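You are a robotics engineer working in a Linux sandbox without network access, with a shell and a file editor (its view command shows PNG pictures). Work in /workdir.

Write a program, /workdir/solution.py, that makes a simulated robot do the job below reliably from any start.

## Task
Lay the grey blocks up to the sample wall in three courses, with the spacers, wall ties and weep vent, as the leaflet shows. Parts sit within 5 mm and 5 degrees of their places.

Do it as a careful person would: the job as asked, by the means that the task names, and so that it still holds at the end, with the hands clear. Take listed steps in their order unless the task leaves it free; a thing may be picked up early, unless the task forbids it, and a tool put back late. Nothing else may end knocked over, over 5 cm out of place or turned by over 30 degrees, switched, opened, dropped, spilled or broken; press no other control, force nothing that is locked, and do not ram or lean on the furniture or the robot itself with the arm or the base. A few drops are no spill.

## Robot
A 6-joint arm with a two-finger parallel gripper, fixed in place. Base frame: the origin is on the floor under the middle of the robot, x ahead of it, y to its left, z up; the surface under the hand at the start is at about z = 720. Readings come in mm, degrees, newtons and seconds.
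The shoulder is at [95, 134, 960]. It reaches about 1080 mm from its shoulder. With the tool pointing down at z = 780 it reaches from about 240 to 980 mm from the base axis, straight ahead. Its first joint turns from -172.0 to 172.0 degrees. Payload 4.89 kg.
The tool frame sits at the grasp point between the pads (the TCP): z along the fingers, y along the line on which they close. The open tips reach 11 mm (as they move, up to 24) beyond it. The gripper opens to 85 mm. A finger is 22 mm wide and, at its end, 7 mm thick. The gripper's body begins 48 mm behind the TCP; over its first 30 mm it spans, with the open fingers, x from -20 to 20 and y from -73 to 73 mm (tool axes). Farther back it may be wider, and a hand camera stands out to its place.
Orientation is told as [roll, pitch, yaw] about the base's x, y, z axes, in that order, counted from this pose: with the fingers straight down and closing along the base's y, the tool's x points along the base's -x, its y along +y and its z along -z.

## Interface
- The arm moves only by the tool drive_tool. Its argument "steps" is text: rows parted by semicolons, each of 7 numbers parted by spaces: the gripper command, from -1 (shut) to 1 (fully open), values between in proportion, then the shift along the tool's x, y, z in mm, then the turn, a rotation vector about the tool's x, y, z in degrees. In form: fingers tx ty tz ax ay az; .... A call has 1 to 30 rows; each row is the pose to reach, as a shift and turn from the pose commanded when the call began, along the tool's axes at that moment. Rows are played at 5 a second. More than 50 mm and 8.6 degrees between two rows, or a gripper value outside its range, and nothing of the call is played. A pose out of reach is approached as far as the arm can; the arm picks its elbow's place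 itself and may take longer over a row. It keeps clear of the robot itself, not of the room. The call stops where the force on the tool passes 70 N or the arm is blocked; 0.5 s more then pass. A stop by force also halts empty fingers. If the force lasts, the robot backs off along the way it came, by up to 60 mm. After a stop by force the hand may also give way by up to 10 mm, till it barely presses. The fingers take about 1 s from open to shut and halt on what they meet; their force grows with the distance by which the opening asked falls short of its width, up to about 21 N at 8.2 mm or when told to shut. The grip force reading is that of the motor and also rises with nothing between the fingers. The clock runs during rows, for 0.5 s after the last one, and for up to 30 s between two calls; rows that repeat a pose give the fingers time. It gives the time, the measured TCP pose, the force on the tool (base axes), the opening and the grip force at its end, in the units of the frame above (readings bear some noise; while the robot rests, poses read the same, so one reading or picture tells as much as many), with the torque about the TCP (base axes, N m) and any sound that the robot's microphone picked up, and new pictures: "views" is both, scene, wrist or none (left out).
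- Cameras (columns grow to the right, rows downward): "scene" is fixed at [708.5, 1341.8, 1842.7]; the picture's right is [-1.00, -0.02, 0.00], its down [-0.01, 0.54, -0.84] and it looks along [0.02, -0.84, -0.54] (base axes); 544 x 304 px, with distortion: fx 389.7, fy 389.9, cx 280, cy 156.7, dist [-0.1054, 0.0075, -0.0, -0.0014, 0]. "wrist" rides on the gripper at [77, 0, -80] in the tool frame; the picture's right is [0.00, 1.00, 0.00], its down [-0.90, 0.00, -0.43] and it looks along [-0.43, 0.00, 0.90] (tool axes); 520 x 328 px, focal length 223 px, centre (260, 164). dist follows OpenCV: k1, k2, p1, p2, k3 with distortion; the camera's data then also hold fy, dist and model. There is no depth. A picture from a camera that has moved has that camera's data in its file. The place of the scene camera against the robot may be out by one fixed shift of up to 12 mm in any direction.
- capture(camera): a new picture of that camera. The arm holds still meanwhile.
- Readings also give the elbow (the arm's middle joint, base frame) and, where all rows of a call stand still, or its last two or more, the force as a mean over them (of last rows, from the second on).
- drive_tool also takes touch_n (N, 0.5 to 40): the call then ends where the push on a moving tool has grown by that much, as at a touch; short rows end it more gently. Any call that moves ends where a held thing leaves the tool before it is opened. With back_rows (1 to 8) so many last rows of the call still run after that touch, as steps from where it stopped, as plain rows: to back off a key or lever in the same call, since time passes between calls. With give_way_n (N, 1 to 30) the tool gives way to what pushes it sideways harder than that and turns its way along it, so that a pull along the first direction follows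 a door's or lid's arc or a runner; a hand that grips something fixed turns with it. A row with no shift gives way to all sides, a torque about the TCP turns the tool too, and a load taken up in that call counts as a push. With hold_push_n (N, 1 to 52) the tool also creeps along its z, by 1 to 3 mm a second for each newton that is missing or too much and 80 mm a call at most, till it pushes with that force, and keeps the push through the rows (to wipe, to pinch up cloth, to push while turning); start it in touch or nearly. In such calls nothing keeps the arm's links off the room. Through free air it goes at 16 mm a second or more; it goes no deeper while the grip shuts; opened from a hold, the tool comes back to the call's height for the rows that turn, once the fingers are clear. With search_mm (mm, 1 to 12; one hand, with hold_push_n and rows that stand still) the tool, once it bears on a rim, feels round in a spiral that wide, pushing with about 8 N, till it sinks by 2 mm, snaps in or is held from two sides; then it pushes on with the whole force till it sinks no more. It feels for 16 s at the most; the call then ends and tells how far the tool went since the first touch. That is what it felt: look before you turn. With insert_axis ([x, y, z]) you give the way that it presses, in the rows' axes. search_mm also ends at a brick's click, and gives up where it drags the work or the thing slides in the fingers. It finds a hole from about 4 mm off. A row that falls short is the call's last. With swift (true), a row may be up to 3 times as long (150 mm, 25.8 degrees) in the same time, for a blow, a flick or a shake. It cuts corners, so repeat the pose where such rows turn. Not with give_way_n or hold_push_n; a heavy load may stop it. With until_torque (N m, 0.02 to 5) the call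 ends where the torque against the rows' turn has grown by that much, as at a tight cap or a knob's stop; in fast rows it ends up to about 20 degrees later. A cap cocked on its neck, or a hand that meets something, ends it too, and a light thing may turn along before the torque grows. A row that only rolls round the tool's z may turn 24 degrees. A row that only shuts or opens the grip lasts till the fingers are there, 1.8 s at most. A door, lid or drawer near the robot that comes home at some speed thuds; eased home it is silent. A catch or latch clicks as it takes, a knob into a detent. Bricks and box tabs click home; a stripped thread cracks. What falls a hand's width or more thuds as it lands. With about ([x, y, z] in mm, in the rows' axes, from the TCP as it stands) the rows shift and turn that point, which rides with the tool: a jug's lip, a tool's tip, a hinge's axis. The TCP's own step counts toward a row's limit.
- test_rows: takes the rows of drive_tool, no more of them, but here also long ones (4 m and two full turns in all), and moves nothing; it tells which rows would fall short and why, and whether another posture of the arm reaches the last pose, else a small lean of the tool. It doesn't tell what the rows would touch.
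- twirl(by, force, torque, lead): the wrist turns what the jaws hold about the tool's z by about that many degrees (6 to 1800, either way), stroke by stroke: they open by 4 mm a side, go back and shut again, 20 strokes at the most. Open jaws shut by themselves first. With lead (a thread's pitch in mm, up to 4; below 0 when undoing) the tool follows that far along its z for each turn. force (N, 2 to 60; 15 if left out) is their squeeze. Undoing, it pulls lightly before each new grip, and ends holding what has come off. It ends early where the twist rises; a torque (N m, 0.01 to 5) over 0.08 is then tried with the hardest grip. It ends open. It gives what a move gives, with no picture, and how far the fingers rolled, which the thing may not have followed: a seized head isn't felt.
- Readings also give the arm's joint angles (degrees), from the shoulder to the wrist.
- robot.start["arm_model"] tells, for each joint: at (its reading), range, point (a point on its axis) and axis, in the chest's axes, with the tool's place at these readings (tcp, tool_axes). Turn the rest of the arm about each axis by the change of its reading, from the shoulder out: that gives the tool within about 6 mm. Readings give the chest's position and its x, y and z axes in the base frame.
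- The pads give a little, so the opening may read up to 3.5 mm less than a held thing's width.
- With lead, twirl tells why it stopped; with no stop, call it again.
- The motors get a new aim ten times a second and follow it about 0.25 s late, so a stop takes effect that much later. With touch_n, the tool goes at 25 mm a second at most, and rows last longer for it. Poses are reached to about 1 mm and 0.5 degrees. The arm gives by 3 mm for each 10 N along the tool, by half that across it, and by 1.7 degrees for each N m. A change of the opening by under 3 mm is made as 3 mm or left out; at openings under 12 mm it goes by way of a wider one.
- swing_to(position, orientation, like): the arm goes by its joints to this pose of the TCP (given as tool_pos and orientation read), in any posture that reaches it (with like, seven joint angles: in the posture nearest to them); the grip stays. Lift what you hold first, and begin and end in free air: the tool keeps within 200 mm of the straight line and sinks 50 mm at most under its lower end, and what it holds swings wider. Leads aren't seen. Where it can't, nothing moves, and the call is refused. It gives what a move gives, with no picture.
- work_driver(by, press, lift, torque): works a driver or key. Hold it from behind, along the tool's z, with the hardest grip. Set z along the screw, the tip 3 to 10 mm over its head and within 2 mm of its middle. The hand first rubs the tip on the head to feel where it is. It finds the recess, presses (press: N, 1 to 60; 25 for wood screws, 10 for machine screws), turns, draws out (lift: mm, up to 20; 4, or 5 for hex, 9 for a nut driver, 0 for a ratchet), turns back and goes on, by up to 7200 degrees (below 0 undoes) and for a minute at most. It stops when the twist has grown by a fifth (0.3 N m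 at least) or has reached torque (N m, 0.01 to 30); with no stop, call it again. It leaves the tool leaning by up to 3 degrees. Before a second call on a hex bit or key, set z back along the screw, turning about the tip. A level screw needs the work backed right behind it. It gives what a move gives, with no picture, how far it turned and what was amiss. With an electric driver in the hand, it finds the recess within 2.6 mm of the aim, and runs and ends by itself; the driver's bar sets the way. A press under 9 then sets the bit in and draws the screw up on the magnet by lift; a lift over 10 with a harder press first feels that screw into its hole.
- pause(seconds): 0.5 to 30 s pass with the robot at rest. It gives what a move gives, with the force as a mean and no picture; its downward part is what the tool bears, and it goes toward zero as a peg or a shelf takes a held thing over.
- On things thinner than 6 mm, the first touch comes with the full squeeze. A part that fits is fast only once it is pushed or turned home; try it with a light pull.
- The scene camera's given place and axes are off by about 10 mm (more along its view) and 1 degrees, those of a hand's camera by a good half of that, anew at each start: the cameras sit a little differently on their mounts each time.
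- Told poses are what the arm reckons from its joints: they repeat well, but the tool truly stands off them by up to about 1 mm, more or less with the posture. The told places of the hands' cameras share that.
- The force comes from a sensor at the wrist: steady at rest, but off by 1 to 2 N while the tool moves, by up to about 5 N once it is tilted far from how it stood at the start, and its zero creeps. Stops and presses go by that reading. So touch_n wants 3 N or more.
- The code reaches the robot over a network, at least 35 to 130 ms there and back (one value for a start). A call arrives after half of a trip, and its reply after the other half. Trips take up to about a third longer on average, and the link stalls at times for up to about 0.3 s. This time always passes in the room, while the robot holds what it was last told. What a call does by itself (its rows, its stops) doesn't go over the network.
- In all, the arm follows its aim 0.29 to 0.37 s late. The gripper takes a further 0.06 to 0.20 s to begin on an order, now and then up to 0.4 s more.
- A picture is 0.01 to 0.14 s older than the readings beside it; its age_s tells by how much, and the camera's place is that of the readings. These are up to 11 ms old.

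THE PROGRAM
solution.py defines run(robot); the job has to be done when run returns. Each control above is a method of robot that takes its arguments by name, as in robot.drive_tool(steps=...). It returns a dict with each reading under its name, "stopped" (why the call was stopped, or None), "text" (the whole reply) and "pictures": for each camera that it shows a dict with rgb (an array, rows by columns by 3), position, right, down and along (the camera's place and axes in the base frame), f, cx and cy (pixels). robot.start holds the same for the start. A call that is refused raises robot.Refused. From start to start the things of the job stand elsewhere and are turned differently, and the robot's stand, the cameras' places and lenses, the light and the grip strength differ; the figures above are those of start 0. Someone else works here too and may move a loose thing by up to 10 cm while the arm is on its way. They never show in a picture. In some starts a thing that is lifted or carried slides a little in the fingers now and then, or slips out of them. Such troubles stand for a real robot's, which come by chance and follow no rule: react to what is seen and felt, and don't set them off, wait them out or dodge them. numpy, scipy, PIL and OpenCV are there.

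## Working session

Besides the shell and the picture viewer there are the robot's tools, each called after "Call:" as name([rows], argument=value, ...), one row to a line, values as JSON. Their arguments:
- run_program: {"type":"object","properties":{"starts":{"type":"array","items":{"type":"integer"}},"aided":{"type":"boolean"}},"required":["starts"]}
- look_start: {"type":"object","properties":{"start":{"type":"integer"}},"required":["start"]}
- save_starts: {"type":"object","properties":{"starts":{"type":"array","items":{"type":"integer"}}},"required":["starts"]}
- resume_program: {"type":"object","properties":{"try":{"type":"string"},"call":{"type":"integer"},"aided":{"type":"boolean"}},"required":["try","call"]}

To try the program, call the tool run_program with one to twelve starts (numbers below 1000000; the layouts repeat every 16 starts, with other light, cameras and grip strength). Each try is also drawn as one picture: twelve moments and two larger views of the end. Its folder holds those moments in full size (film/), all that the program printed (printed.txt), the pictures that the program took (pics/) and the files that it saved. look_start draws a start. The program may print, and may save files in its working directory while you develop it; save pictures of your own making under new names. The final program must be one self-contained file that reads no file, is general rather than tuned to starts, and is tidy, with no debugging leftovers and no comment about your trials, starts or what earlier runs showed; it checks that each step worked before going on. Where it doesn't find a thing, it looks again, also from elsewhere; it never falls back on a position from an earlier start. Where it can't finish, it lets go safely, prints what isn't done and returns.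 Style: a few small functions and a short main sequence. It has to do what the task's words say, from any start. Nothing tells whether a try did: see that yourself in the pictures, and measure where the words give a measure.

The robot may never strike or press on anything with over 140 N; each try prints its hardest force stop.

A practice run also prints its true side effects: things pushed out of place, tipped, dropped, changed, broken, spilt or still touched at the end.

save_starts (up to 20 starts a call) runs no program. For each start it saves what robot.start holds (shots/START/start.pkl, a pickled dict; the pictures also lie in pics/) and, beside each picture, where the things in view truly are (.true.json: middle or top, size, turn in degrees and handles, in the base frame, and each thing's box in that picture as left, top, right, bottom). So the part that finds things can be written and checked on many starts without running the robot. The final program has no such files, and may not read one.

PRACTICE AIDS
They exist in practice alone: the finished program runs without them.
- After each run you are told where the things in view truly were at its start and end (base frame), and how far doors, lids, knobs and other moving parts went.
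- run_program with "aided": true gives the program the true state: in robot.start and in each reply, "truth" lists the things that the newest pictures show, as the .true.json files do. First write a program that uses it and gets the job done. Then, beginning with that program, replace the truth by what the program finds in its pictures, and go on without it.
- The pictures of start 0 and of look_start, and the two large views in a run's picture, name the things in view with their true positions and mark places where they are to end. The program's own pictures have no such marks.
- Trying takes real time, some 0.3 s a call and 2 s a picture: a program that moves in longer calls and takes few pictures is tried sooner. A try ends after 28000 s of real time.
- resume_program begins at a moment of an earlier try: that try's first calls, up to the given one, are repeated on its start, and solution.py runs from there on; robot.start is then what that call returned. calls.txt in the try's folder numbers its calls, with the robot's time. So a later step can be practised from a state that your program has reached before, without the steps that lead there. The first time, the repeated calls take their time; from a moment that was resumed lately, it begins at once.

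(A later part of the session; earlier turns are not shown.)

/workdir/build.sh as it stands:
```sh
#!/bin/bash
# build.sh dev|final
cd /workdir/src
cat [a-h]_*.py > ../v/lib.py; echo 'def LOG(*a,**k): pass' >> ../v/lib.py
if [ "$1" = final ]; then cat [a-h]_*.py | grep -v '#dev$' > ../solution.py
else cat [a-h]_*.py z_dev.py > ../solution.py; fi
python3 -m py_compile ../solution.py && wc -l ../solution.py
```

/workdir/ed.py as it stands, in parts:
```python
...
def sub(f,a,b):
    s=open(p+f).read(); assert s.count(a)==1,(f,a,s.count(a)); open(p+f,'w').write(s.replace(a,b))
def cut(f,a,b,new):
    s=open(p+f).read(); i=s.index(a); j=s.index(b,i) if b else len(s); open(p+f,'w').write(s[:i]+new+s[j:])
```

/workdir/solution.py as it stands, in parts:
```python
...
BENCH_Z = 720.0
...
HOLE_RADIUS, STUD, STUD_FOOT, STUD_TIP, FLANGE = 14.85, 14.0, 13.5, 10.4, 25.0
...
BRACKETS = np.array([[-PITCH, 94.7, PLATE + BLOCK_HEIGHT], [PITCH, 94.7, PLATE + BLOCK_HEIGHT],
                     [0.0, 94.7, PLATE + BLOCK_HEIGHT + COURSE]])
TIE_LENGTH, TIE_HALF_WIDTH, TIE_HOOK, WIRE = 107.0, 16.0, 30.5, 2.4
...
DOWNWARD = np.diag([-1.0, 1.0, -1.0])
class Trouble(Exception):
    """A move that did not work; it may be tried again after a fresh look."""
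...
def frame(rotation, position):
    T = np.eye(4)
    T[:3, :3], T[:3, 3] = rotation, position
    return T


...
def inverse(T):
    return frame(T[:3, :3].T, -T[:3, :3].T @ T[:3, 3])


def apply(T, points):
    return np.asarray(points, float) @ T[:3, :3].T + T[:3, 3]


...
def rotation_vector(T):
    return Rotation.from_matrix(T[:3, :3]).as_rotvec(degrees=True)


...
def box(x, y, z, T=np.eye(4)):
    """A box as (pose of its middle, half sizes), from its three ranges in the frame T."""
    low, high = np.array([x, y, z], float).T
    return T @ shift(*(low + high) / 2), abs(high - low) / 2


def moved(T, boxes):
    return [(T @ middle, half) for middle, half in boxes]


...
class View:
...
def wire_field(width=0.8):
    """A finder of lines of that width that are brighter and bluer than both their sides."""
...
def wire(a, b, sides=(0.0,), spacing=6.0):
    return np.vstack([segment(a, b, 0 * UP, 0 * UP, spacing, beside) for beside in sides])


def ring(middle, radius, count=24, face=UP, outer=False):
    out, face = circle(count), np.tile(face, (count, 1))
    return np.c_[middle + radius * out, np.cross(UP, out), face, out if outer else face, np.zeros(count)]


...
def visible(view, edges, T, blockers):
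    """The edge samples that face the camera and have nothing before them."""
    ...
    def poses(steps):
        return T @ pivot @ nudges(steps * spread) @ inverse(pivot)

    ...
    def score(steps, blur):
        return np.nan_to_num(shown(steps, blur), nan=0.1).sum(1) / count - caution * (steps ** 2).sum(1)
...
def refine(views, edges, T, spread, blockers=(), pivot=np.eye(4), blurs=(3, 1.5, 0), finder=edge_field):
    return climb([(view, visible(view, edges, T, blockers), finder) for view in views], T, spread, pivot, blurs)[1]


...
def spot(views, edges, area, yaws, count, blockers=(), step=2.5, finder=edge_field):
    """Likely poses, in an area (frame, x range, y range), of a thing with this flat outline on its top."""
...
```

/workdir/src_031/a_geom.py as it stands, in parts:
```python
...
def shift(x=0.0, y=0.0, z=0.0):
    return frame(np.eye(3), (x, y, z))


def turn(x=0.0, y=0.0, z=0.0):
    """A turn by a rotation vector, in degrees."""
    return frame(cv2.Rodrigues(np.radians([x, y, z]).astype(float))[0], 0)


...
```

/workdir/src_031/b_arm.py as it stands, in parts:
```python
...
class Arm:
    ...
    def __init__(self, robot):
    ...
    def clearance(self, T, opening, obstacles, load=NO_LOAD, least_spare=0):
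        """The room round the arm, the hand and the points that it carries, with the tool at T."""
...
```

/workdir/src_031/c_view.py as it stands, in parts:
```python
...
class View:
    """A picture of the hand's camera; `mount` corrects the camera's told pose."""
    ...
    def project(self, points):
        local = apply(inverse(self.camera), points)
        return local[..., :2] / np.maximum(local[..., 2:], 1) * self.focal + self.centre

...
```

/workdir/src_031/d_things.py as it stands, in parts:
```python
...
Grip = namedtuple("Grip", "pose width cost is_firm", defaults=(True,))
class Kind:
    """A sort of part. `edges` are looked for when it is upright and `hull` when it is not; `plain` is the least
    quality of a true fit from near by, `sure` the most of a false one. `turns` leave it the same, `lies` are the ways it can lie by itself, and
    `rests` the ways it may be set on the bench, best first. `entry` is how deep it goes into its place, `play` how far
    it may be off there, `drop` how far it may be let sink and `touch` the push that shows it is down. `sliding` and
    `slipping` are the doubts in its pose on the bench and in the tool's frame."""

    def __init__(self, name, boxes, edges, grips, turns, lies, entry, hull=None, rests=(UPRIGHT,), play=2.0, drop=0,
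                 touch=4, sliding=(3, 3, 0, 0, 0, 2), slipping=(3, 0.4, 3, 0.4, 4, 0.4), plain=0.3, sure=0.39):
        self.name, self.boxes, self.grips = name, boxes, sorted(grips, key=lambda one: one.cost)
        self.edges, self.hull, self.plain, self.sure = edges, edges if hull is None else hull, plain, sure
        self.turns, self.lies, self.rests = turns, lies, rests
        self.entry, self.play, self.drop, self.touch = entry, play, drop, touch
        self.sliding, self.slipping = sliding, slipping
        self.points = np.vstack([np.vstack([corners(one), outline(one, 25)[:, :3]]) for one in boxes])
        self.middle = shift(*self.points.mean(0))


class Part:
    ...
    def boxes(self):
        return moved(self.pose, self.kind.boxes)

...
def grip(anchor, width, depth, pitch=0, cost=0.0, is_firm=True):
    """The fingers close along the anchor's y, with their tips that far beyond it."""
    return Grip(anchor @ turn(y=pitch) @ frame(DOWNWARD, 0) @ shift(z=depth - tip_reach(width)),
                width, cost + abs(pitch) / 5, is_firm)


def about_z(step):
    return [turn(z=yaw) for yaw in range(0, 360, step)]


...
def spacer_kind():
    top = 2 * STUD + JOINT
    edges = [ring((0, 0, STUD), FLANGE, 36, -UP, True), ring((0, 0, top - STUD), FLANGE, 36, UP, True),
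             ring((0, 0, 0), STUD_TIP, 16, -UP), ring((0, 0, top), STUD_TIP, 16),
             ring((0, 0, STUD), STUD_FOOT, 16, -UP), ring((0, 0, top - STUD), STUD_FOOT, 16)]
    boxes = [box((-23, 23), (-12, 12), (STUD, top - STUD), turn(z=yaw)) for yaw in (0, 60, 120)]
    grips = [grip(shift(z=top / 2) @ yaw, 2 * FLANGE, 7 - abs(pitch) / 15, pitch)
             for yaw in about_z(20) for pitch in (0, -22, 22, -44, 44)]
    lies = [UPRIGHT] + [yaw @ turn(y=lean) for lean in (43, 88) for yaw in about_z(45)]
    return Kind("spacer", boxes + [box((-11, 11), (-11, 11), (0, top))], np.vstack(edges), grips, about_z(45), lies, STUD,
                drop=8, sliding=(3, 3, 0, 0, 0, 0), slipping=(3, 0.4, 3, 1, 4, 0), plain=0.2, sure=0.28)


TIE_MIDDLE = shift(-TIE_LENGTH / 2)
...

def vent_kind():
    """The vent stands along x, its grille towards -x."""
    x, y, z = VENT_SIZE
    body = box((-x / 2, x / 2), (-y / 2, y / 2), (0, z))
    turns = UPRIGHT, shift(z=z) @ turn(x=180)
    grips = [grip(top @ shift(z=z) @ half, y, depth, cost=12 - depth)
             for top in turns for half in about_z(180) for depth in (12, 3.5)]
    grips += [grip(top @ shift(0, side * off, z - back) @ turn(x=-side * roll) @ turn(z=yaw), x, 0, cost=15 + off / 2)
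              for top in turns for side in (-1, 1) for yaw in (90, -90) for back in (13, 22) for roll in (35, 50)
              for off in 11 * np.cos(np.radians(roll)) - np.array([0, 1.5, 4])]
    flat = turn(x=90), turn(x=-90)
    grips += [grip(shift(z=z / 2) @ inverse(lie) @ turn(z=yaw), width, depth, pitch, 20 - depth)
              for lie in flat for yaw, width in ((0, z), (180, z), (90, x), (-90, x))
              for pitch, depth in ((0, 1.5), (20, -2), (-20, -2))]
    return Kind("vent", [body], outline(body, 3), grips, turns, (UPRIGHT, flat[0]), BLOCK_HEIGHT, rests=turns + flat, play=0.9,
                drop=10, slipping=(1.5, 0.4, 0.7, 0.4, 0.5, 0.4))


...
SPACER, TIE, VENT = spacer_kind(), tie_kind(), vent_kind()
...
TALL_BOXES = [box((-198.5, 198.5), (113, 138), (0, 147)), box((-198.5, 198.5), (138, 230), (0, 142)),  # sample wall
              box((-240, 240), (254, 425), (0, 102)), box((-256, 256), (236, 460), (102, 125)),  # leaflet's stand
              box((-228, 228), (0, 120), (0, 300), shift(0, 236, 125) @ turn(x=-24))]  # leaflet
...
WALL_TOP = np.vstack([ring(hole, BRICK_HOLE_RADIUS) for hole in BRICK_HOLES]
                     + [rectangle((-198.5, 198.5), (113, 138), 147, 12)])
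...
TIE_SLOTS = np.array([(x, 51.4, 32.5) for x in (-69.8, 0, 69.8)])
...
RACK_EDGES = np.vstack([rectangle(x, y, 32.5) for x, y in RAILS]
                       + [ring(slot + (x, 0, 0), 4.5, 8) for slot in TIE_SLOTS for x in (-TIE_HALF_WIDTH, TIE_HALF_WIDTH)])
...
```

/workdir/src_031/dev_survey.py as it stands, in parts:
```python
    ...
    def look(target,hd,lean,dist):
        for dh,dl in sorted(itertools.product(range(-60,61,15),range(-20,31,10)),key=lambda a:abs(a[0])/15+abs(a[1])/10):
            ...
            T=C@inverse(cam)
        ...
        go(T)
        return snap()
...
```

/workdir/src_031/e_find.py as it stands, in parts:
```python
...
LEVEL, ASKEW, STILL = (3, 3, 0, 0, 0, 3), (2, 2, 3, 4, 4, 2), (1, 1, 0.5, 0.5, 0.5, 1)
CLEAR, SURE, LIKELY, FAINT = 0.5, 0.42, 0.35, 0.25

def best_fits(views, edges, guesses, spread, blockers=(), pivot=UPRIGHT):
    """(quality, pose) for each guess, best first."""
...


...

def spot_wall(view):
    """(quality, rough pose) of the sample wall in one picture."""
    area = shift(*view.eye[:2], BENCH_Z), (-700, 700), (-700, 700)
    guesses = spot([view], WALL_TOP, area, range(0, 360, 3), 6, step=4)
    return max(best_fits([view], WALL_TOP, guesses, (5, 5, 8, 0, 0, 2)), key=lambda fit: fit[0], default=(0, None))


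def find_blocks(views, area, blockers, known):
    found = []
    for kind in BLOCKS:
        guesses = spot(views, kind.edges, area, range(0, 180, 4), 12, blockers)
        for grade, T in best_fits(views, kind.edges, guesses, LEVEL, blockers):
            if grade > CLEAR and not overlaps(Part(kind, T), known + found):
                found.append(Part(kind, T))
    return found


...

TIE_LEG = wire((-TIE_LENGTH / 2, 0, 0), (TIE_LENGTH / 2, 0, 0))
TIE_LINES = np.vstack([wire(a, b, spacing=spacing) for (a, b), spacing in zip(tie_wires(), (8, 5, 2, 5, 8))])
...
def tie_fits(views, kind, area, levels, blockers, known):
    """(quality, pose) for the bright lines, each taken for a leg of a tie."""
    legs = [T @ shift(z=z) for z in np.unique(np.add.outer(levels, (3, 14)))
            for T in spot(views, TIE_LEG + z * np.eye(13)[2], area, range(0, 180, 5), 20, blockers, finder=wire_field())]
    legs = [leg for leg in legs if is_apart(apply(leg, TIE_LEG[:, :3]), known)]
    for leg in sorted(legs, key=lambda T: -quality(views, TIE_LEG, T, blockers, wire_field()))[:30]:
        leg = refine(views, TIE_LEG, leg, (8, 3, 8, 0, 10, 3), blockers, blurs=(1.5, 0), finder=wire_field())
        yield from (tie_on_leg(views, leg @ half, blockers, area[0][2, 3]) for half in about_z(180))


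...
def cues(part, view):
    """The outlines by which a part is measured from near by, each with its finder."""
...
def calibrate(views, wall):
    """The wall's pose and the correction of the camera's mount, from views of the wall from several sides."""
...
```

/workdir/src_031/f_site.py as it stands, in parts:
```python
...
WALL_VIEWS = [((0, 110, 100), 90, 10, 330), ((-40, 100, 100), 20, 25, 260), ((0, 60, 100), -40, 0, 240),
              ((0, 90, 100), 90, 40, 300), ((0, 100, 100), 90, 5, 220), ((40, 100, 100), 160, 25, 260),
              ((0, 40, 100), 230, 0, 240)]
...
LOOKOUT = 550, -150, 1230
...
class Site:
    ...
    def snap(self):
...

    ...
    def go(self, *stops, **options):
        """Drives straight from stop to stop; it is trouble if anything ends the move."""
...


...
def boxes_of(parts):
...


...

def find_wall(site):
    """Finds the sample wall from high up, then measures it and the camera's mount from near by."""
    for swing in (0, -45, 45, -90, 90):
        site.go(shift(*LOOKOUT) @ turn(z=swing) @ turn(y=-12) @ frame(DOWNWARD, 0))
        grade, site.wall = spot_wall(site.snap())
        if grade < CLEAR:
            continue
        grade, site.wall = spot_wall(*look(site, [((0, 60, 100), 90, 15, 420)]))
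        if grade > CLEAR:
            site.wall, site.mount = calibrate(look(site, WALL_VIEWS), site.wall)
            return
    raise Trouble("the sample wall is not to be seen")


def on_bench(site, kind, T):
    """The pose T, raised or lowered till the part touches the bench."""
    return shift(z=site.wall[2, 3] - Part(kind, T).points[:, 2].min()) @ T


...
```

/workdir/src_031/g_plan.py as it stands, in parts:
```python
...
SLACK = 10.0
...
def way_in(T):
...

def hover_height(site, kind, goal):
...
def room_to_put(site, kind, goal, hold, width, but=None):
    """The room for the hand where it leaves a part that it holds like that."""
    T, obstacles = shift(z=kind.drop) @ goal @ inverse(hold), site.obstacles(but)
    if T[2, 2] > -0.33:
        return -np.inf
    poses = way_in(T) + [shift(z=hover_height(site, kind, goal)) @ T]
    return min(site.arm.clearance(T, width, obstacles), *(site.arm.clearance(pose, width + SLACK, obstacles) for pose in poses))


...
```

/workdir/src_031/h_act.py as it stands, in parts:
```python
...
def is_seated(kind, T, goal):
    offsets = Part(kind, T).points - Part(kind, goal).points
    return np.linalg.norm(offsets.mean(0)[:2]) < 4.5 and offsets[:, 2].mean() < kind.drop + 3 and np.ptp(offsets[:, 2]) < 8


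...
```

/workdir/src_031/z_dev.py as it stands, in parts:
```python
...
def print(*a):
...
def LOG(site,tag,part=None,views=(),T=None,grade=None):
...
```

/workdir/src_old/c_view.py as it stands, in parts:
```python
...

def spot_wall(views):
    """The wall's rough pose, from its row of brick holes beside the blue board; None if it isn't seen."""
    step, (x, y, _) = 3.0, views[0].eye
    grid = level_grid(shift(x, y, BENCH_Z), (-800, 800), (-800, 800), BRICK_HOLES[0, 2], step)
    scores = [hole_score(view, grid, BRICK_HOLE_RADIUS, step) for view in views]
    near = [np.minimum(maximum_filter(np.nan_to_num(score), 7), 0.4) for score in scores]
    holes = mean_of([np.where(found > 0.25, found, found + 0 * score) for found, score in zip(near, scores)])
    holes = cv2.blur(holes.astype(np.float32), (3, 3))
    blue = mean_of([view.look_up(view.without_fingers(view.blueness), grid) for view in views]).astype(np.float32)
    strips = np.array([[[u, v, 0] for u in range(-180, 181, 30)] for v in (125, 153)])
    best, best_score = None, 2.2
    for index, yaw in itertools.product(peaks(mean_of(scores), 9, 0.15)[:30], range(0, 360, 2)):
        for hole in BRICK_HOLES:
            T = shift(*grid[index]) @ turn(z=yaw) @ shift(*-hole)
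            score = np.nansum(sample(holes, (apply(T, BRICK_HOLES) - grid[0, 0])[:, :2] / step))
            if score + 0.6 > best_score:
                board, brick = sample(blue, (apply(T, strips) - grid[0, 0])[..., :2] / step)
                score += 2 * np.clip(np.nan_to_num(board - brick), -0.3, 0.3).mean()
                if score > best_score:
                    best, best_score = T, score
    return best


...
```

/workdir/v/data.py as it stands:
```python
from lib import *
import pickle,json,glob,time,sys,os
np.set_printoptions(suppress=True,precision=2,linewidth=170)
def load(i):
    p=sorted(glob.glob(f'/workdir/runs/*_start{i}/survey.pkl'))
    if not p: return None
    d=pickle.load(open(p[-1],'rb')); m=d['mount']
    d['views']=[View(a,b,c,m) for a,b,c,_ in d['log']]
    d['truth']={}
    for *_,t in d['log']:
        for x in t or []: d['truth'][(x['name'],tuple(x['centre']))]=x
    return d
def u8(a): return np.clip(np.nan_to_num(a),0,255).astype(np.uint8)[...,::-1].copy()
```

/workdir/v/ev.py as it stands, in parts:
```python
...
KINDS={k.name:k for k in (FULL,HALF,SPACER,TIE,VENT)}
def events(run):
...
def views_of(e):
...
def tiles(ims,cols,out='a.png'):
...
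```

```bash
cd /workdir && cat v/ev.py | head -50; ls runs/031_start85/pics | sed -n '1,400p' | tr '\n' ' ' | cut -c1-1500; ls start0 start0/pics; ls v/*.png | head -40
```

```text
from data import *
KINDS={k.name:k for k in (FULL,HALF,SPACER,TIE,VENT)}
def events(run):
    run=glob.glob(f'/workdir/runs/{run}*')[0]; E=pickle.load(open(run+'/events.pkl','rb'))
    for e in E: e['run']=run
    return E
@lru_cache
def files(run):
    F=sorted(glob.glob(run+'/pics/*_wrist.png'),key=lambda f:int(os.path.basename(f).split('_')[0]))[1:]
    N=[int(l.split()[0]) for l in open(run+'/calls.txt') if 'capture' in l]
    return dict(zip(N,F))
def views_of(e):
    out=[]
    for p,tool,op in e['views']:
        f=files(e['run'])[p['n']]
        out.append(View(dict(p,rgb=cv2.imread(f)[...,::-1].copy()),tool,op,e['mount']))
    return out
def blockers_of(e): return moved(e['wall'],ROOM_BOXES)+e['rack']+boxes_of([Part(KINDS[n],T) for n,T in e['loose']+e['laid']])
def overlay(v,items,s=1.5,label='',crop=None):
    im=cv2.resize(v.shot[0]['rgb'][...,::-1].copy(),None,fx=s,fy=s,interpolation=cv2.INTER_CUBIC)
    m=cv2.resize(np.isnan(v.rgb[...,0]).astype(np.uint8),im.shape[1::-1],interpolation=cv2.INTER_NEAREST)
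    cv2.drawContours(im,cv2.findContours(m,cv2.RETR_LIST,cv2.CHAIN_APPROX_NONE)[0],-1,(255,200,0),1)
    for E,T,col in items:
        E=visible(v,E,T,[]); P=apply(T,E[:,:3]); p=v.project(P); a=unit(v.project(P+E[:,3:6]@T[:3,:3].T)-p)
        z=apply(inverse(v.camera),P)[:,2:]; p=p+a[:,::-1]*[1,-1]*E[:,12:]*v.focal/z
        for q in (p+0.5)*s-0.5:
            if abs(q).max()<5000: cv2.circle(im,tuple(np.rint(q*8).astype(int)),9,col,-1,cv2.LINE_AA,3)
    if crop: im=im[int(crop[2]*s):int(crop[3]*s),int(crop[0]*s):int(crop[1]*s)].copy()
    cv2.putText(im,label,(5,15),0,0.5,(0,255,255),1); return im
def tiles(ims,cols,out='a.png'):
    ims=list(ims)
    while len(ims)%cols: ims.append(np.zeros_like(ims[0]))
    cv2.imwrite(out,np.vstack([np.hstack(ims[r:r+cols]) for r in range(0,len(ims),cols)]))
if __name__=='__main__':
    E=events(sys.argv[1]); s=float(sys.argv[2]); cols=int(sys.argv[3]); crop=eval(sys.argv[4]); ims=[]
    for n in map(int,sys.argv[5:]):
        e=[e for e in E if e['n']==n and e['part']][0]; k=KINDS[e['part'][0]]
        for v in views_of(e): ims.append(overlay(v,[(k.edges,e['part'][1],(0,255,0)),(k.edges,e['T'],(255,0,255))],s,f"{n} {e['tag']} {e['grade']:.2f}",crop))
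    tiles(ims,cols)
000_scene.json 000_scene.png 000_wrist.json 000_wrist.png 002_wrist.json 002_wrist.png 005_wrist.json 005_wrist.png 007_wrist.json 007_wrist.png 010_wrist.json 010_wrist.png 012_wrist.json 012_wrist.png 015_wrist.json 015_wrist.png 017_wrist.json 017_wrist.png 020_wrist.json 020_wrist.png 022_wrist.json 022_wrist.png 026_wrist.json 026_wrist.png 029_wrist.json 029_wrist.png 031_wrist.json 031_wrist.png 033_wrist.json 033_wrist.png 036_wrist.json 036_wrist.png 038_wrist.json 038_wrist.png 041_wrist.json 041_wrist.png 043_wrist.json 043_wrist.png 046_wrist.json 046_wrist.png 048_wrist.json 048_wrist.png 051_wrist.json 051_wrist.png 054_wrist.json 054_wrist.png 060_wrist.json 060_wrist.png 070_wrist.json 070_wrist.png 073_wrist.json 073_wrist.png 078_wrist.json 078_wrist.png 089_wrist.json 089_wrist.png 092_wrist.json 092_wrist.png 098_wrist.json 098_wrist.png 101_wrist.json 101_wrist.png 104_wrist.json 104_wrist.png 109_wrist.json 109_wrist.png 114_wrist.json 114_wrist.png 117_wrist.json 117_wrist.png 120_wrist.json 120_wrist.png 123_wrist.json 123_wrist.png 128_wrist.json 128_wrist.png 133_wrist.json 133_wrist.png 136_wrist.json 136_wrist.png 140_wrist.json 140_wrist.png 142_wrist.json 142_wrist.png 144_wrist.json 144_wrist.png 147_wrist.json 147_wrist.png 150_wrist.json 150_wrist.png 158_wrist.json 158_wrist.png 160_wrist.json 160_wrist.png 162_wrist.json 162_wrist.png 164_wrist.json 164_wrist.png 167_wrist.json 167_wrist.png 169_wrist.json 169_wrist.png 171_wrist.json 171_wr
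start0:
pics

start0/pics:
000_scene.json
000_scene.png
000_wrist.json
000_wrist.png
v/a.png
v/b.png
v/c.png
v/scene0.png
v/scene1.png
v/wrist0.png
v/wrist1.png
```

```bash
cd /workdir/v && cat > t42.py <<'EOF'
from ev import *
E=events('031_start85'); ims=[]
for e in E:
    if e['part'] and e['part'][0]=='vent':
        for v in views_of(e):
            P=v.project(Part(VENT,e['T']).points); c=(P.min(0)+P.max(0))/2; h=max(np.ptp(P,axis=0).max()/2+6,30)
            im=cv2.getRectSubPix(v.shot[0]['rgb'][...,::-1].copy(),(int(2*h),int(2*h)),tuple(map(float,c)))
            im=cv2.resize(im,(220,220),interpolation=cv2.INTER_CUBIC); im=(255*(im/255.)**0.45).astype(np.uint8)
            cv2.putText(im,f"{e['n']} {e['tag'][:7]}",(3,12),0,0.4,(0,255,255),1); ims.append(im)
print(len(ims)); tiles(ims[:36],6)
EOF
python3 t42.py
```

```text
31
```

View /workdir/v/a.png

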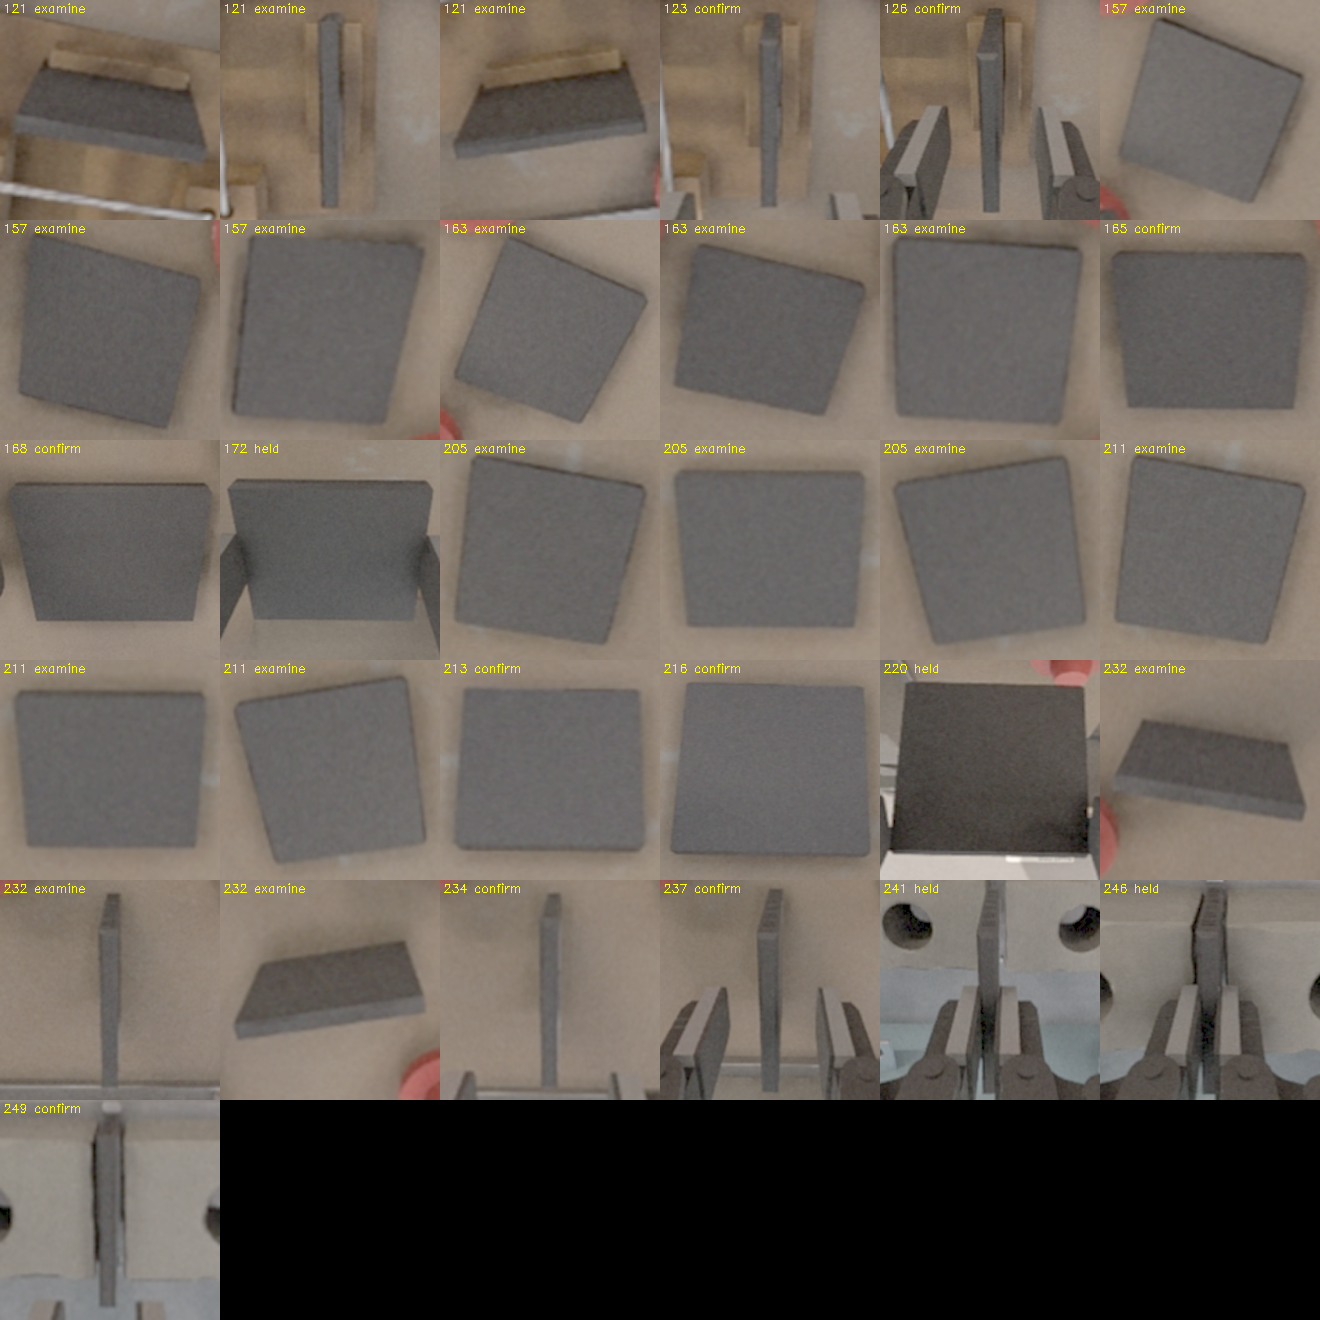

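```bash
cd /workdir && cat v/mkresume.py; ls v/body*.py; cat v/body.py 2>/dev/null | head -30; sed -n '222,232p' runs/031_start85/calls.txt | cut -c1-150
```

```text
# mkresume.py RUN CALL [body.py]: solution.py that goes on from that call with the site's state restored
import sys,pickle,glob,subprocess,base64,re
run=glob.glob(f'/workdir/runs/{sys.argv[1]}*')[0]; call=int(sys.argv[2])
E=pickle.load(open(run+'/events.pkl','rb')); e=[e for e in E if e['n']<=call+1][-1]
st=pickle.load(open(f"/workdir/shots/{int(run.split('start')[-1])%16}/start.pkl",'rb'))
loose=list(e['loose'])+([e['part']] if e['part'] and e['tag']=='confirm' and e['part'][1][2,3]<e['wall'][2,3]+4 else [])
S=dict(wall=e['wall'],mount=e['mount'],rack=e['rack'],loose=loose,laid=e['laid'],model=st['arm_model'])
subprocess.run(['/workdir/build.sh','dev'])
body=open(sys.argv[3]).read() if len(sys.argv)>3 else '''
def body(site):
    try:
        for kind,place in STEPS[len(site.laid):]: lay(site,kind,site.wall@place)
    except Trouble as t: print('stopped',t)
'''
open('/workdir/solution.py','a').write(f'''
import base64
_S=_pk.loads(base64.b64decode({base64.b64encode(pickle.dumps(S))!r}))
def _run(robot):
    robot.start=dict(robot.pause(seconds=0.5),arm_model=_S['model'],pictures=robot.capture(camera='wrist')['pictures'])
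    site=Site(robot); K={{k.name:k for k in (FULL,HALF,SPACER,TIE,VENT)}}
    site.wall,site.mount,site.rack=_S['wall'],_S['mount'],_S['rack']; site.surveyed=True
    site.loose,site.laid=([Part(K[n],T) for n,T in _S[k]] for k in ('loose','laid'))
    body(site)
'''+body)
print(e['n'],e['tag'],len(S['loose']),len(S['laid']))
v/body.py
def body(site):
    import re
    arm=site.arm; r=site.robot; here=arm.tool; g=np.random.default_rng(0); out=[]
    def row(T):
        S=inverse(here)@T; return ' '.join(f'{v:.2f}' for v in (0.9,*S[:3,3],*rotation_vector(S)))
    ob=moved(site.wall,ROOM_BOXES)
    while len(out)<900:
        T=site.wall@shift(g.uniform(-500,540),g.uniform(-260,100),g.uniform(10,220))@turn(z=g.uniform(0,360))@turn(y=g.uniform(10,72))@turn(z=g.uniform(0,360))@frame(DOWNWARD,0)
        if arm.clearance(T,60,ob)<2: continue
        centre=arm.wrist_axes(T[:3,3],T[:3,2])[0]
        if np.hypot(*(centre-arm.shoulder)[:2])>480: continue
        way=arm.path(here,shift(z=120)@T,400,60)[:-1]+[T]
        try: t=r.test_rows(steps='; '.join(map(row,way)))['text']
        except r.Refused as e: t='REFUSED '+str(e)
        out.append((T,len(way),t))
    _pk.dump(dict(out=out,here=here,shoulder=arm.shoulder,reply={k:v for k,v in arm.reply.items() if k!='pictures'}),open('probe.pkl','wb'))
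222 547.5 s drive_tool
223 550.9 s drive_tool
224 551.9 s drive_tool
225 553.3 s drive_tool
226 554.8 s drive_tool
227 560.8 s drive_tool
228 560.8 s capture
229 564.2 s drive_tool
230 564.2 s capture
231 567.6 s drive_tool
232 567.6 s capture
```

```bash
cd /workdir && cat > v/body2.py <<'EOF'
def body(site):
    vent=Part(VENT,site.wall@shift(60,-109.9,62.9)@turn(z=90)@turn(x=180))
    site.loose=[p for p in site.loose if p.kind is not VENT]+[vent]
    site.arm.asked=85
    for y,bearing in ((-144,90),(-76,270)):
        for lean,dist in ((25,210),(40,210),(40,170),(50,200)):
            try: v=look(site,[((60,y,31),bearing,lean,dist)])
            except Trouble as t: print(t); continue
            LOG(site,f'end {bearing} {lean} {dist}',vent,v,vent.pose,0.5)
EOF
python3 v/mkresume.py 031_start85 226 v/body2.py
```

```text
1603 ../solution.py
223 down stopped in row 4: the force on the tool changed by as much a [-1.6 -0.4 -1.5] 16 2
```

Call:
resume_program(try="031_start85", call=226)

```text
start 85: the program ran to its end; ended at 584 s after 19 calls; force stops 0; side effects: none; picture: runs/032_start85/film.png
truly, at the start (base frame, mm): slim block middle [805.0, 64.0, 748.0], turned 46.0 degrees; slim block middle [243.0, -528.0, 748.0], turned -145.0 degrees; joint spacer middle [691.0, -89.0, 739.0], turned 133.0 degrees; joint spacer middle [513.0, -224.0, 739.0], turned 17.0 degrees; joint spacer middle [746.0, -151.0, 739.0], turned 37.0 degrees; joint spacer middle [461.0, -423.0, 739.0], turned -108.0 degrees; slim half block middle [357.0, -557.0, 748.0], turned -119.0 degrees; slim block middle [867.0, -33.0, 748.0], turned -132.0 degrees; slim half block middle [239.0, -683.0, 748.0], turned -48.0 degrees; joint spacer middle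 [605.0, -276.0, 739.0], turned -90.0 degrees; joint spacer middle [363.0, -389.0, 739.0], turned 112.0 degrees; joint spacer middle [422.0, -305.0, 739.0], turned -163.0 degrees; joint spacer middle [478.0, -527.0, 739.0], turned 152.0 degrees; slim block middle [915.0, -114.0, 748.0], turned -128.0 degrees; slim block middle [998.0, -286.0, 748.0], turned 7.0 degrees; wall tie middle [434.0, -660.0, 740.0], turned -135.0 degrees
truly, at the end (base frame, mm): slim block middle [688.0, -267.0, 756.0], turned 45.0 degrees; slim block middle [543.0, -412.0, 756.0], turned -135.0 degrees; joint spacer middle [691.0, -89.0, 739.0], turned 133.0 degrees; joint spacer middle [515.0, -220.0, 739.0], turned 17.0 degrees; joint spacer middle [746.0, -151.0, 739.0], turned 37.0 degrees; joint spacer middle [622.0, -92.0, 739.0], turned -63.0 degrees; slim half block middle [357.0, -557.0, 748.0], turned -119.0 degrees; slim block middle [867.0, -33.0, 748.0], turned -132.0 degrees; slim half block middle [239.0, -683.0, 748.0], turned -48.0 degrees; joint spacer middle [363.0, -389.0, 739.0], turned 112.0 degrees; joint spacer middle [413.0, -299.0, 739.0], turned -147.0 degrees; joint spacer middle [478.0, -527.0, 739.0], turned 152.0 degrees; slim block middle [990.0, -79.0, 748.0], turned -131.0 degrees; slim block middle [986.0, -244.0, 748.0], turned 33.0 degrees; weep vent middle [495.0, -304.0, 752.0], turned -135.0 degrees; leaflet middle [854.0, -593.0, 973.0], turned -136.0 degrees
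```

```bash
cd /workdir && ./build.sh dev; cat runs/032_start85/log.txt | cut -c1-80; ls runs/032_start85/pics; grep capture runs/032_start85/calls.txt | tail -12; cd v && cat > t43.py <<'EOF'
from ev import *
E=events('032_start85'); ims=[]
F=sorted(glob.glob('/workdir/runs/032_start85/pics/*_wrist.png'))
EE=[e for e in E if e['views']]
for e,f in zip(EE,F[-len(EE):]):
    p,tool,op=e['views'][0]; v=View(dict(p,rgb=cv2.imread(f)[...,::-1].copy()),tool,op,e['mount'])
    P=v.project(Part(VENT,e['T']).points); c=(P.min(0)+P.max(0))/2; h=max(np.ptp(P,axis=0).max()/2+6,30)
    im=cv2.getRectSubPix(v.shot[0]['rgb'][...,::-1].copy(),(int(2*h),int(2*h)),tuple(map(float,c)))
    im=cv2.resize(im,(320,320),interpolation=cv2.INTER_CUBIC); im=np.clip(im*2.5,0,255).astype(np.uint8)
    cv2.putText(im,f"{e['tag']}",(3,12),0,0.4,(0,255,255),1); ims.append(im)
print(len(ims)); tiles(ims,4)
EOF
python3 t43.py
```

```text
1603 ../solution.py
[4 t560] end 90 25 210 vent q0.50 at 60.0 -109.9 62.9 | 180.0 0.0 90.0 d 0.0 0.0
[6 t561] end 90 40 210 vent q0.50 at 60.0 -109.9 62.9 | 180.0 0.0 90.0 d 0.0 0.0
[8 t563] end 90 40 170 vent q0.50 at 60.0 -109.9 62.9 | 180.0 0.0 90.0 d 0.0 0.0
[10 t564] end 90 50 200 vent q0.50 at 60.0 -109.9 62.9 | 180.0 0.0 90.0 d 0.0 0.
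[12 t570] end 270 25 210 vent q0.50 at 60.0 -109.9 62.9 | 180.0 0.0 90.0 d 0.0 0
[15 t581] end 270 40 210 vent q0.50 at 60.0 -109.9 62.9 | 180.0 0.0 90.0 d 0.0 0
[17 t582] end 270 40 170 vent q0.50 at 60.0 -109.9 62.9 | 180.0 0.0 90.0 d 0.0 0
[19 t584] end 270 50 200 vent q0.50 at 60.0 -109.9 62.9 | 180.0 0.0 90.0 d 0.0 0
263_wrist.json
263_wrist.png
265_wrist.json
265_wrist.png
267_wrist.json
267_wrist.png
269_wrist.json
269_wrist.png
271_wrist.json
271_wrist.png
274_wrist.json
274_wrist.png
277_wrist.json
277_wrist.png
279_wrist.json
279_wrist.png
281_wrist.json
281_wrist.png
213 530.7 s capture
216 534.9 s capture
220 544.8 s capture
228 555.9 s capture
230 559.9 s capture
232 561.4 s capture
234 562.8 s capture
236 564.3 s capture
238 570.0 s capture
241 580.9 s capture
243 582.2 s capture
245 583.8 s capture
8
```

View /workdir/v/a.png

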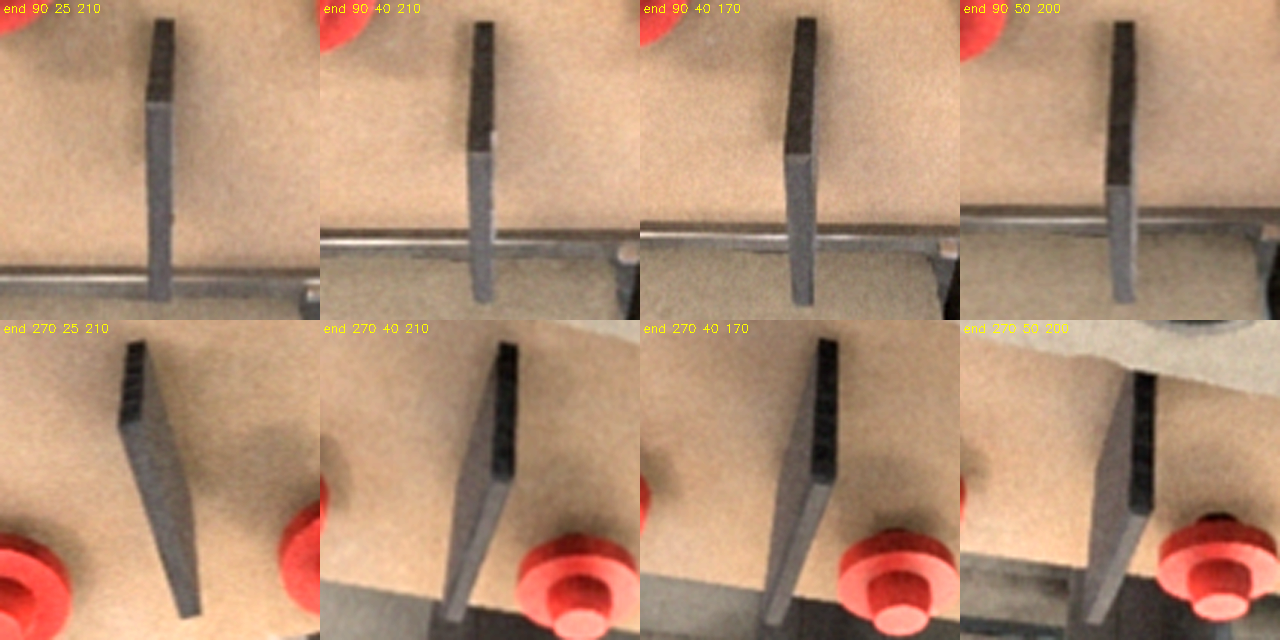

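```bash
cd /workdir && ./build.sh final && awk 'length>120{print NR": "length": "$0}' solution.py; python3 -m pyflakes solution.py 2>&1 | head; python3 - <<'EOF'
import ast,re,collections
s=open('/workdir/solution.py').read(); t=ast.parse(s)
names=[n.name for n in ast.walk(t) if isinstance(n,(ast.FunctionDef,ast.ClassDef))]
for n in t.body:
    if isinstance(n,ast.Assign):
        names+=[x.id for tg in n.targets for x in ast.walk(tg) if isinstance(x,ast.Name)]
for n in names:
    c=len(re.findall(r'\b'+n+r'\b',s))
    if c<2: print('unused',n)
fs=[(n.end_lineno-n.lineno+1,n.name) for n in ast.walk(t) if isinstance(n,ast.FunctionDef)]
print(len(fs),sorted(fs)[-12:])
EOF
./build.sh dev
```

```text
1552 ../solution.py
231: 124:         return spare, np.vstack([np.outer(np.arange(n) / (n - 1), (*b - a, 0)) + (*a, radius) for a, b, radius, n in tubes])
522: 144:     quality of a true fit from near by, `sure` the most of a false one. `turns` leave it the same, `lies` are the ways it can lie by itself, and
595: 122:     return Kind("spacer", boxes + [box((-11, 11), (-11, 11), (0, top))], np.vstack(edges), grips, about_z(45), lies, STUD,
643: 127:     return Kind("vent", [body], outline(body, 3), grips, turns, (UPRIGHT, flat[0]), BLOCK_HEIGHT, rests=turns + flat, play=0.9,
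680: 122:                        + [ring(hole + (x, 0, 0), 4.5, 8) for hole in BRACKETS for x in (-TIE_HALF_WIDTH, TIE_HALF_WIDTH)])
686: 123:                        + [ring(slot + (x, 0, 0), 4.5, 8) for slot in TIE_SLOTS for x in (-TIE_HALF_WIDTH, TIE_HALF_WIDTH)])
776: 121:     T = refine(views, TIE_LINES, poses[score.argmax()], (4, 2, 3, 6, 3, 2), blockers, TIE_MIDDLE, (1.5, 0), wire_field())
783: 121:             for T in spot(views, TIE_LEG + z * np.eye(13)[2], area, range(0, 180, 5), 20, blockers, finder=wire_field())]
794: 124:     return best_fits(views, RACK_EDGES, spot(views, RACK_EDGES, area, range(0, 360, 4), 3, blockers), LEVEL, blockers)[0][1]
810: 126:     seen = [(view, visible(view, edges, part.pose, blockers), finder) for view in views for edges, finder in cues(part, view)]
928: 122:     """The length of a straight move; where a held part would hang over the walls or off the bench it counts threefold."""
1157: 128:     return min(site.arm.clearance(T, width, obstacles), *(site.arm.clearance(pose, width + SLACK, obstacles) for pose in poses))
1240: 123:     """A leaning grip, good only for sliding: one pad bears on the block's far top edge, the other tip on its near side."""
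1244: 122:     return Grip(grip(anchor, width, 0, pitch).pose @ turn(z=180 * (flip > 0)), width, 8 + abs(pitch) / 10 + abs(roll) / 5)
1358: 123:     site.held = Part(part.kind, shift(off[0, 3], 0, off[2, 3]) @ turn(y=rotation_vector(off)[1]) @ inverse(plan.grip.pose))
1390: 123:     return np.linalg.norm(offsets.mean(0)[:2]) < 4.5 and offsets[:, 2].mean() < kind.drop + 3 and np.ptp(offsets[:, 2]) < 8
python3.13: No module named pyflakes
unused run
unused LIKELY
178 [(15, 'leaflet_steps'), (15, 'look'), (15, 'measure_held'), (15, 'survey'), (16, 'links'), (16, 'slide_plan'), (16, 'vent_kind'), (17, 'calibrate'), (18, 'tie_kind'), (20, 'climb'), (22, 'advance'), (34, 'travel')]
1603 ../solution.py
```

```bash
cd /workdir && python3 - <<'EOF'
from ed import *
sub('b_arm.py','''        return spare, np.vstack([np.outer(np.arange(n) / (n - 1), (*b - a, 0)) + (*a, radius) for a, b, radius, n in tubes])''',
'''        balls = [np.outer(np.arange(n) / (n - 1), (*b - a, 0)) + (*a, radius) for a, b, radius, n in tubes]
        return spare, np.vstack(balls)''')
cut('d_things.py','    """A sort of part.','    def __init__(self, name','''    """A sort of part.

    edges, hull        what is looked for when it is upright, and when it is not
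    plain, sure        the least quality of a true fit from near by, and the most of a false one
    turns              the turns that leave it the same
    lies, rests        how it can lie by itself, and how it may be set on the bench, best first
    entry, play        how deep it goes into its place, and how far it may be off there
    drop, touch        how far it may be let sink, and the push that shows that it is down
    sliding, slipping  the doubts in its pose on the bench, and in the tool's frame
    """

''')
sub('d_things.py','''    return Kind("spacer", boxes + [box((-11, 11), (-11, 11), (0, top))], np.vstack(edges), grips, about_z(45), lies, STUD,
                drop=8, sliding''','''    return Kind("spacer", boxes, np.vstack(edges), grips, about_z(45), lies, STUD,
                drop=8, sliding''')
sub('d_things.py','''turn(z=yaw)) for yaw in (0, 60, 120)]
''','''turn(z=yaw)) for yaw in (0, 60, 120)]
    boxes.append(box((-11, 11), (-11, 11), (0, top)))
''')
sub('d_things.py','''BLOCK_HEIGHT, rests=turns + flat, play=0.9,
                drop=10,''','''BLOCK_HEIGHT,
                rests=turns + flat, play=0.9, drop=10,''')
sub('d_things.py','"""The vent stands along x, its grille towards -x."""','"""The vent stands along x; it is taken by its top or, when it lies flat, by its edges."""')
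sub('d_things.py','''def vent_kind():''','''def hook_holes(middles):
    return [ring(middle + (x, 0, 0), 4.5, 8) for middle in middles for x in (-TIE_HALF_WIDTH, TIE_HALF_WIDTH)]


def vent_kind():''')
sub('d_things.py','''                       + [ring(hole + (x, 0, 0), 4.5, 8) for hole in BRACKETS for x in (-TIE_HALF_WIDTH, TIE_HALF_WIDTH)])''','''                       + hook_holes(BRACKETS))''')
sub('d_things.py','''RAILS]
                       + [ring(slot + (x, 0, 0), 4.5, 8) for slot in TIE_SLOTS for x in (-TIE_HALF_WIDTH, TIE_HALF_WIDTH)])''','''RAILS] + hook_holes(TIE_SLOTS))''')
sub('e_find.py','''    T = refine(views, TIE_LINES, poses[score.argmax()], (4, 2, 3, 6, 3, 2), blockers, TIE_MIDDLE, (1.5, 0), wire_field())''',
'''    T = poses[score.argmax()]
    T = refine(views, TIE_LINES, T, (4, 2, 3, 6, 3, 2), blockers, TIE_MIDDLE, (1.5, 0), wire_field())''')
sub('e_find.py','''    legs = [T @ shift(z=z) for z in np.unique(np.add.outer(levels, (3, 14)))
            for T in spot(views, TIE_LEG + z * np.eye(13)[2], area, range(0, 180, 5), 20, blockers, finder=wire_field())]''',
'''    legs = [T @ shift(z=z) for z in np.unique(np.add.outer(levels, (3, 14)))
            for T in spot(views, tie_leg(z), area, range(0, 180, 5), 20, blockers, finder=wire_field())]''')
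sub('e_find.py','''TIE_LEG = wire((-TIE_LENGTH / 2, 0, 0), (TIE_LENGTH / 2, 0, 0))''','''def tie_leg(height):
    return wire((-TIE_LENGTH / 2, 0, height), (TIE_LENGTH / 2, 0, height))


TIE_LEG = tie_leg(0)''')
sub('e_find.py','''    return best_fits(views, RACK_EDGES, spot(views, RACK_EDGES, area, range(0, 360, 4), 3, blockers), LEVEL, blockers)[0][1]''',
'''    guesses = spot(views, RACK_EDGES, area, range(0, 360, 4), 3, blockers)
    for grade, T in best_fits(views, RACK_EDGES, guesses, LEVEL, blockers):
        if grade > FAINT:
            return T
    raise Trouble("the rack is not to be seen")''')
sub('e_find.py','''    seen = [(view, visible(view, edges, part.pose, blockers), finder) for view in views for edges, finder in cues(part, view)]''',
'''    seen = [(view, visible(view, edges, part.pose, blockers), finder)
            for view in views for edges, finder in cues(part, view)]''')
sub('e_find.py','CLEAR, SURE, LIKELY, FAINT = 0.5, 0.42, 0.35, 0.25','CLEAR, SURE, FAINT = 0.5, 0.42, 0.25')
cut('e_find.py','def spot_wall(view):','def find_blocks','''def spot_wall(views):
    """The rough pose of the sample wall from the first picture that shows it clearly, if any."""
    for view in views:
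        area = shift(*view.eye[:2], BENCH_Z), (-700, 700), (-700, 700)
        guesses = spot([view], WALL_TOP, area, range(0, 360, 3), 6, step=4)
        for grade, T in best_fits([view], WALL_TOP, guesses, (5, 5, 8, 0, 0, 2)):
            if grade > CLEAR:
                return T
    raise Trouble("the sample wall is not in view")


''')
cut('f_site.py','def find_wall(site):','def on_bench','''def find_wall(site):
    """Finds the sample wall from high up, then measures it and the camera's mount from near by."""
    for swing in (0, -45, 45, -90, 90):
        try:
            site.go(shift(*LOOKOUT) @ turn(z=swing) @ turn(y=-12) @ frame(DOWNWARD, 0))
            site.wall = spot_wall([site.snap()])
            site.wall = spot_wall(look(site, [((0, 60, 100), 90, 15, 420)]))
            site.wall, site.mount = calibrate(look(site, WALL_VIEWS), site.wall)
            return
        except Trouble as trouble:
            print(f"looking again: {trouble}")
    raise Trouble("the sample wall cannot be found")


''')
sub('f_site.py','"""The length of a straight move; where a held part would hang over the walls or off the bench it counts threefold."""','"""The length of a straight move; it counts threefold where a held part hangs over the walls or off the bench."""')
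sub('g_plan.py','''    poses = way_in(T) + [shift(z=hover_height(site, kind, goal)) @ T]
    return min(site.arm.clearance(T, width, obstacles), *(site.arm.clearance(pose, width + SLACK, obstacles) for pose in poses))''',
'''    poses = way_in(T) + [shift(z=hover_height(site, kind, goal)) @ T]
    opened = min(site.arm.clearance(pose, width + SLACK, obstacles) for pose in poses)
    return min(site.arm.clearance(T, width, obstacles), opened)''')
sub('g_plan.py','"""A leaning grip, good only for sliding: one pad bears on the block\'s far top edge, the other tip on its near side."""','"""A leaning grip for sliding: one pad bears on the block\'s far top edge, the other tip on its near side."""')
sub('g_plan.py','''    return Grip(grip(anchor, width, 0, pitch).pose @ turn(z=180 * (flip > 0)), width, 8 + abs(pitch) / 10 + abs(roll) / 5)''',
'''    pose = grip(anchor, width, 0, pitch).pose @ turn(z=180 * (flip > 0))
    return Grip(pose, width, 8 + abs(pitch) / 10 + abs(roll) / 5)''')
sub('h_act.py','''    site.held = Part(part.kind, shift(off[0, 3], 0, off[2, 3]) @ turn(y=rotation_vector(off)[1]) @ inverse(plan.grip.pose))''',
'''    between_pads = shift(off[0, 3], 0, off[2, 3]) @ turn(y=rotation_vector(off)[1])
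    site.held = Part(part.kind, between_pads @ inverse(plan.grip.pose))''')
sub('h_act.py','''    offsets = Part(kind, T).points - Part(kind, goal).points
    return np.linalg.norm(offsets.mean(0)[:2]) < 4.5 and offsets[:, 2].mean() < kind.drop + 3 and np.ptp(offsets[:, 2]) < 8''',
'''    offsets = Part(kind, T).points - Part(kind, goal).points
    x, y, z = offsets.mean(0)
    return np.hypot(x, y) < 4.5 and z < kind.drop + 3 and np.ptp(offsets[:, 2]) < 8''')
EOF
./build.sh final && awk 'length>120{print NR": "length": "$0}' solution.py; ./build.sh dev; cd v && cat > t44.py <<'EOF'
from ev import *
for run in sys.argv[1:]:
    for e in events(run):
        if e['tag']=='survey':
            V=views_of(e); area=(e['wall'],(-590,590),(-260,440)); bl=moved(e['wall'],TALL_BOXES)+boxes_of([Part(KINDS[n],T) for n,T in e['laid'] if 'block' in n])
            f=best_fits(V,RACK_EDGES,spot(V,RACK_EDGES,area,range(0,360,4),3,bl),LEVEL,bl)
            print(run,e['n'],[round(float(g),2) for g,_ in f],apply(inverse(e['wall']),f[0][1][:3,3]).round(),flush=True)
EOF
python3 t44.py 031_start80 031_start82 031_start85 031_start86 031_start88 031_start94 029_start77 028_start65 027_start48 027_start51
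```

```text
1580 ../solution.py
1631 ../solution.py
031_start80 39 [0.66, 0.47, 0.18] [425. 100.   0.]
031_start82 39 [0.59, 0.41, 0.2] [425. 100.   0.]
031_start82 130 [0.58, 0.41, 0.25] [425. 100.   0.]
031_start85 39 [0.39, 0.2, 0.18] [425. 101.   0.]
031_start85 157 [0.37, 0.22, 0.2] [425. 101.   0.]
031_start85 205 [0.39, 0.24, 0.21] [424. 101.   0.]
031_start86 39 [0.58, 0.4, 0.19] [425. 101.   0.]
031_start86 223 [0.56, 0.39, 0.27] [425. 101.   0.]
031_start88 39 [0.42, 0.23, 0.23] [425. 101.   0.]
031_start94 39 [0.57, 0.38, 0.37] [425. 100.   0.]
031_start94 110 [0.56, 0.38, 0.38] [425. 100.   0.]
029_start77 38 [0.47, 0.37, 0.2] [425. 101.   0.]
029_start77 164 [0.47, 0.38, 0.16] [425. 101.   0.]
029_start77 344 [0.57, 0.44, 0.21] [425. 100.   0.]
029_start77 467 [0.67, 0.59, 0.51] [425. 100.   0.]
029_start77 512 [0.68, 0.51, 0.3] [425. 100.   0.]
029_start77 547 [0.69, 0.52, 0.41] [425. 100.   0.]
028_start65 44 [0.5, 0.32, 0.19] [425. 100.   0.]
028_start65 154 [0.5, 0.33, 0.18] [425. 100.   0.]
028_start65 211 [0.5, 0.33, 0.18] [425. 100.   0.]
028_start65 256 [0.49, 0.33, 0.19] [425. 100.   0.]
028_start65 441 [0.57, 0.43, 0.36] [425. 100.   0.]
028_start65 470 [0.57, 0.4, 0.37] [425. 101.   0.]
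028_start65 498 [0.57, 0.36, 0.23] [425. 100.   0.]
028_start65 583 [0.57, 0.4, 0.24] [425. 100.   0.]
028_start65 631 [0.56, 0.36, 0.23] [425. 100.   0.]
028_start65 680 [0.57, 0.36, 0.25] [425. 100.   0.]
028_start65 714 [0.57, 0.37, 0.26] [425. 101.   0.]
028_start65 734 [0.55, 0.35, 0.22] [425. 100.   0.]
028_start65 811 [0.65, 0.65, 0.27] [425. 100.   0.]
027_start48 44 [0.64, 0.46, 0.18] [425. 100.   0.]
027_start48 457 [0.64, 0.44, 0.26] [425. 100.   0.]
027_start51 38 [0.5, 0.37, 0.18] [425. 102.   0.]
027_start51 82 [0.5, 0.37, 0.17] [425. 102.   0.]
027_start51 223 [0.47, 0.37, 0.17] [425. 102.   0.]
```

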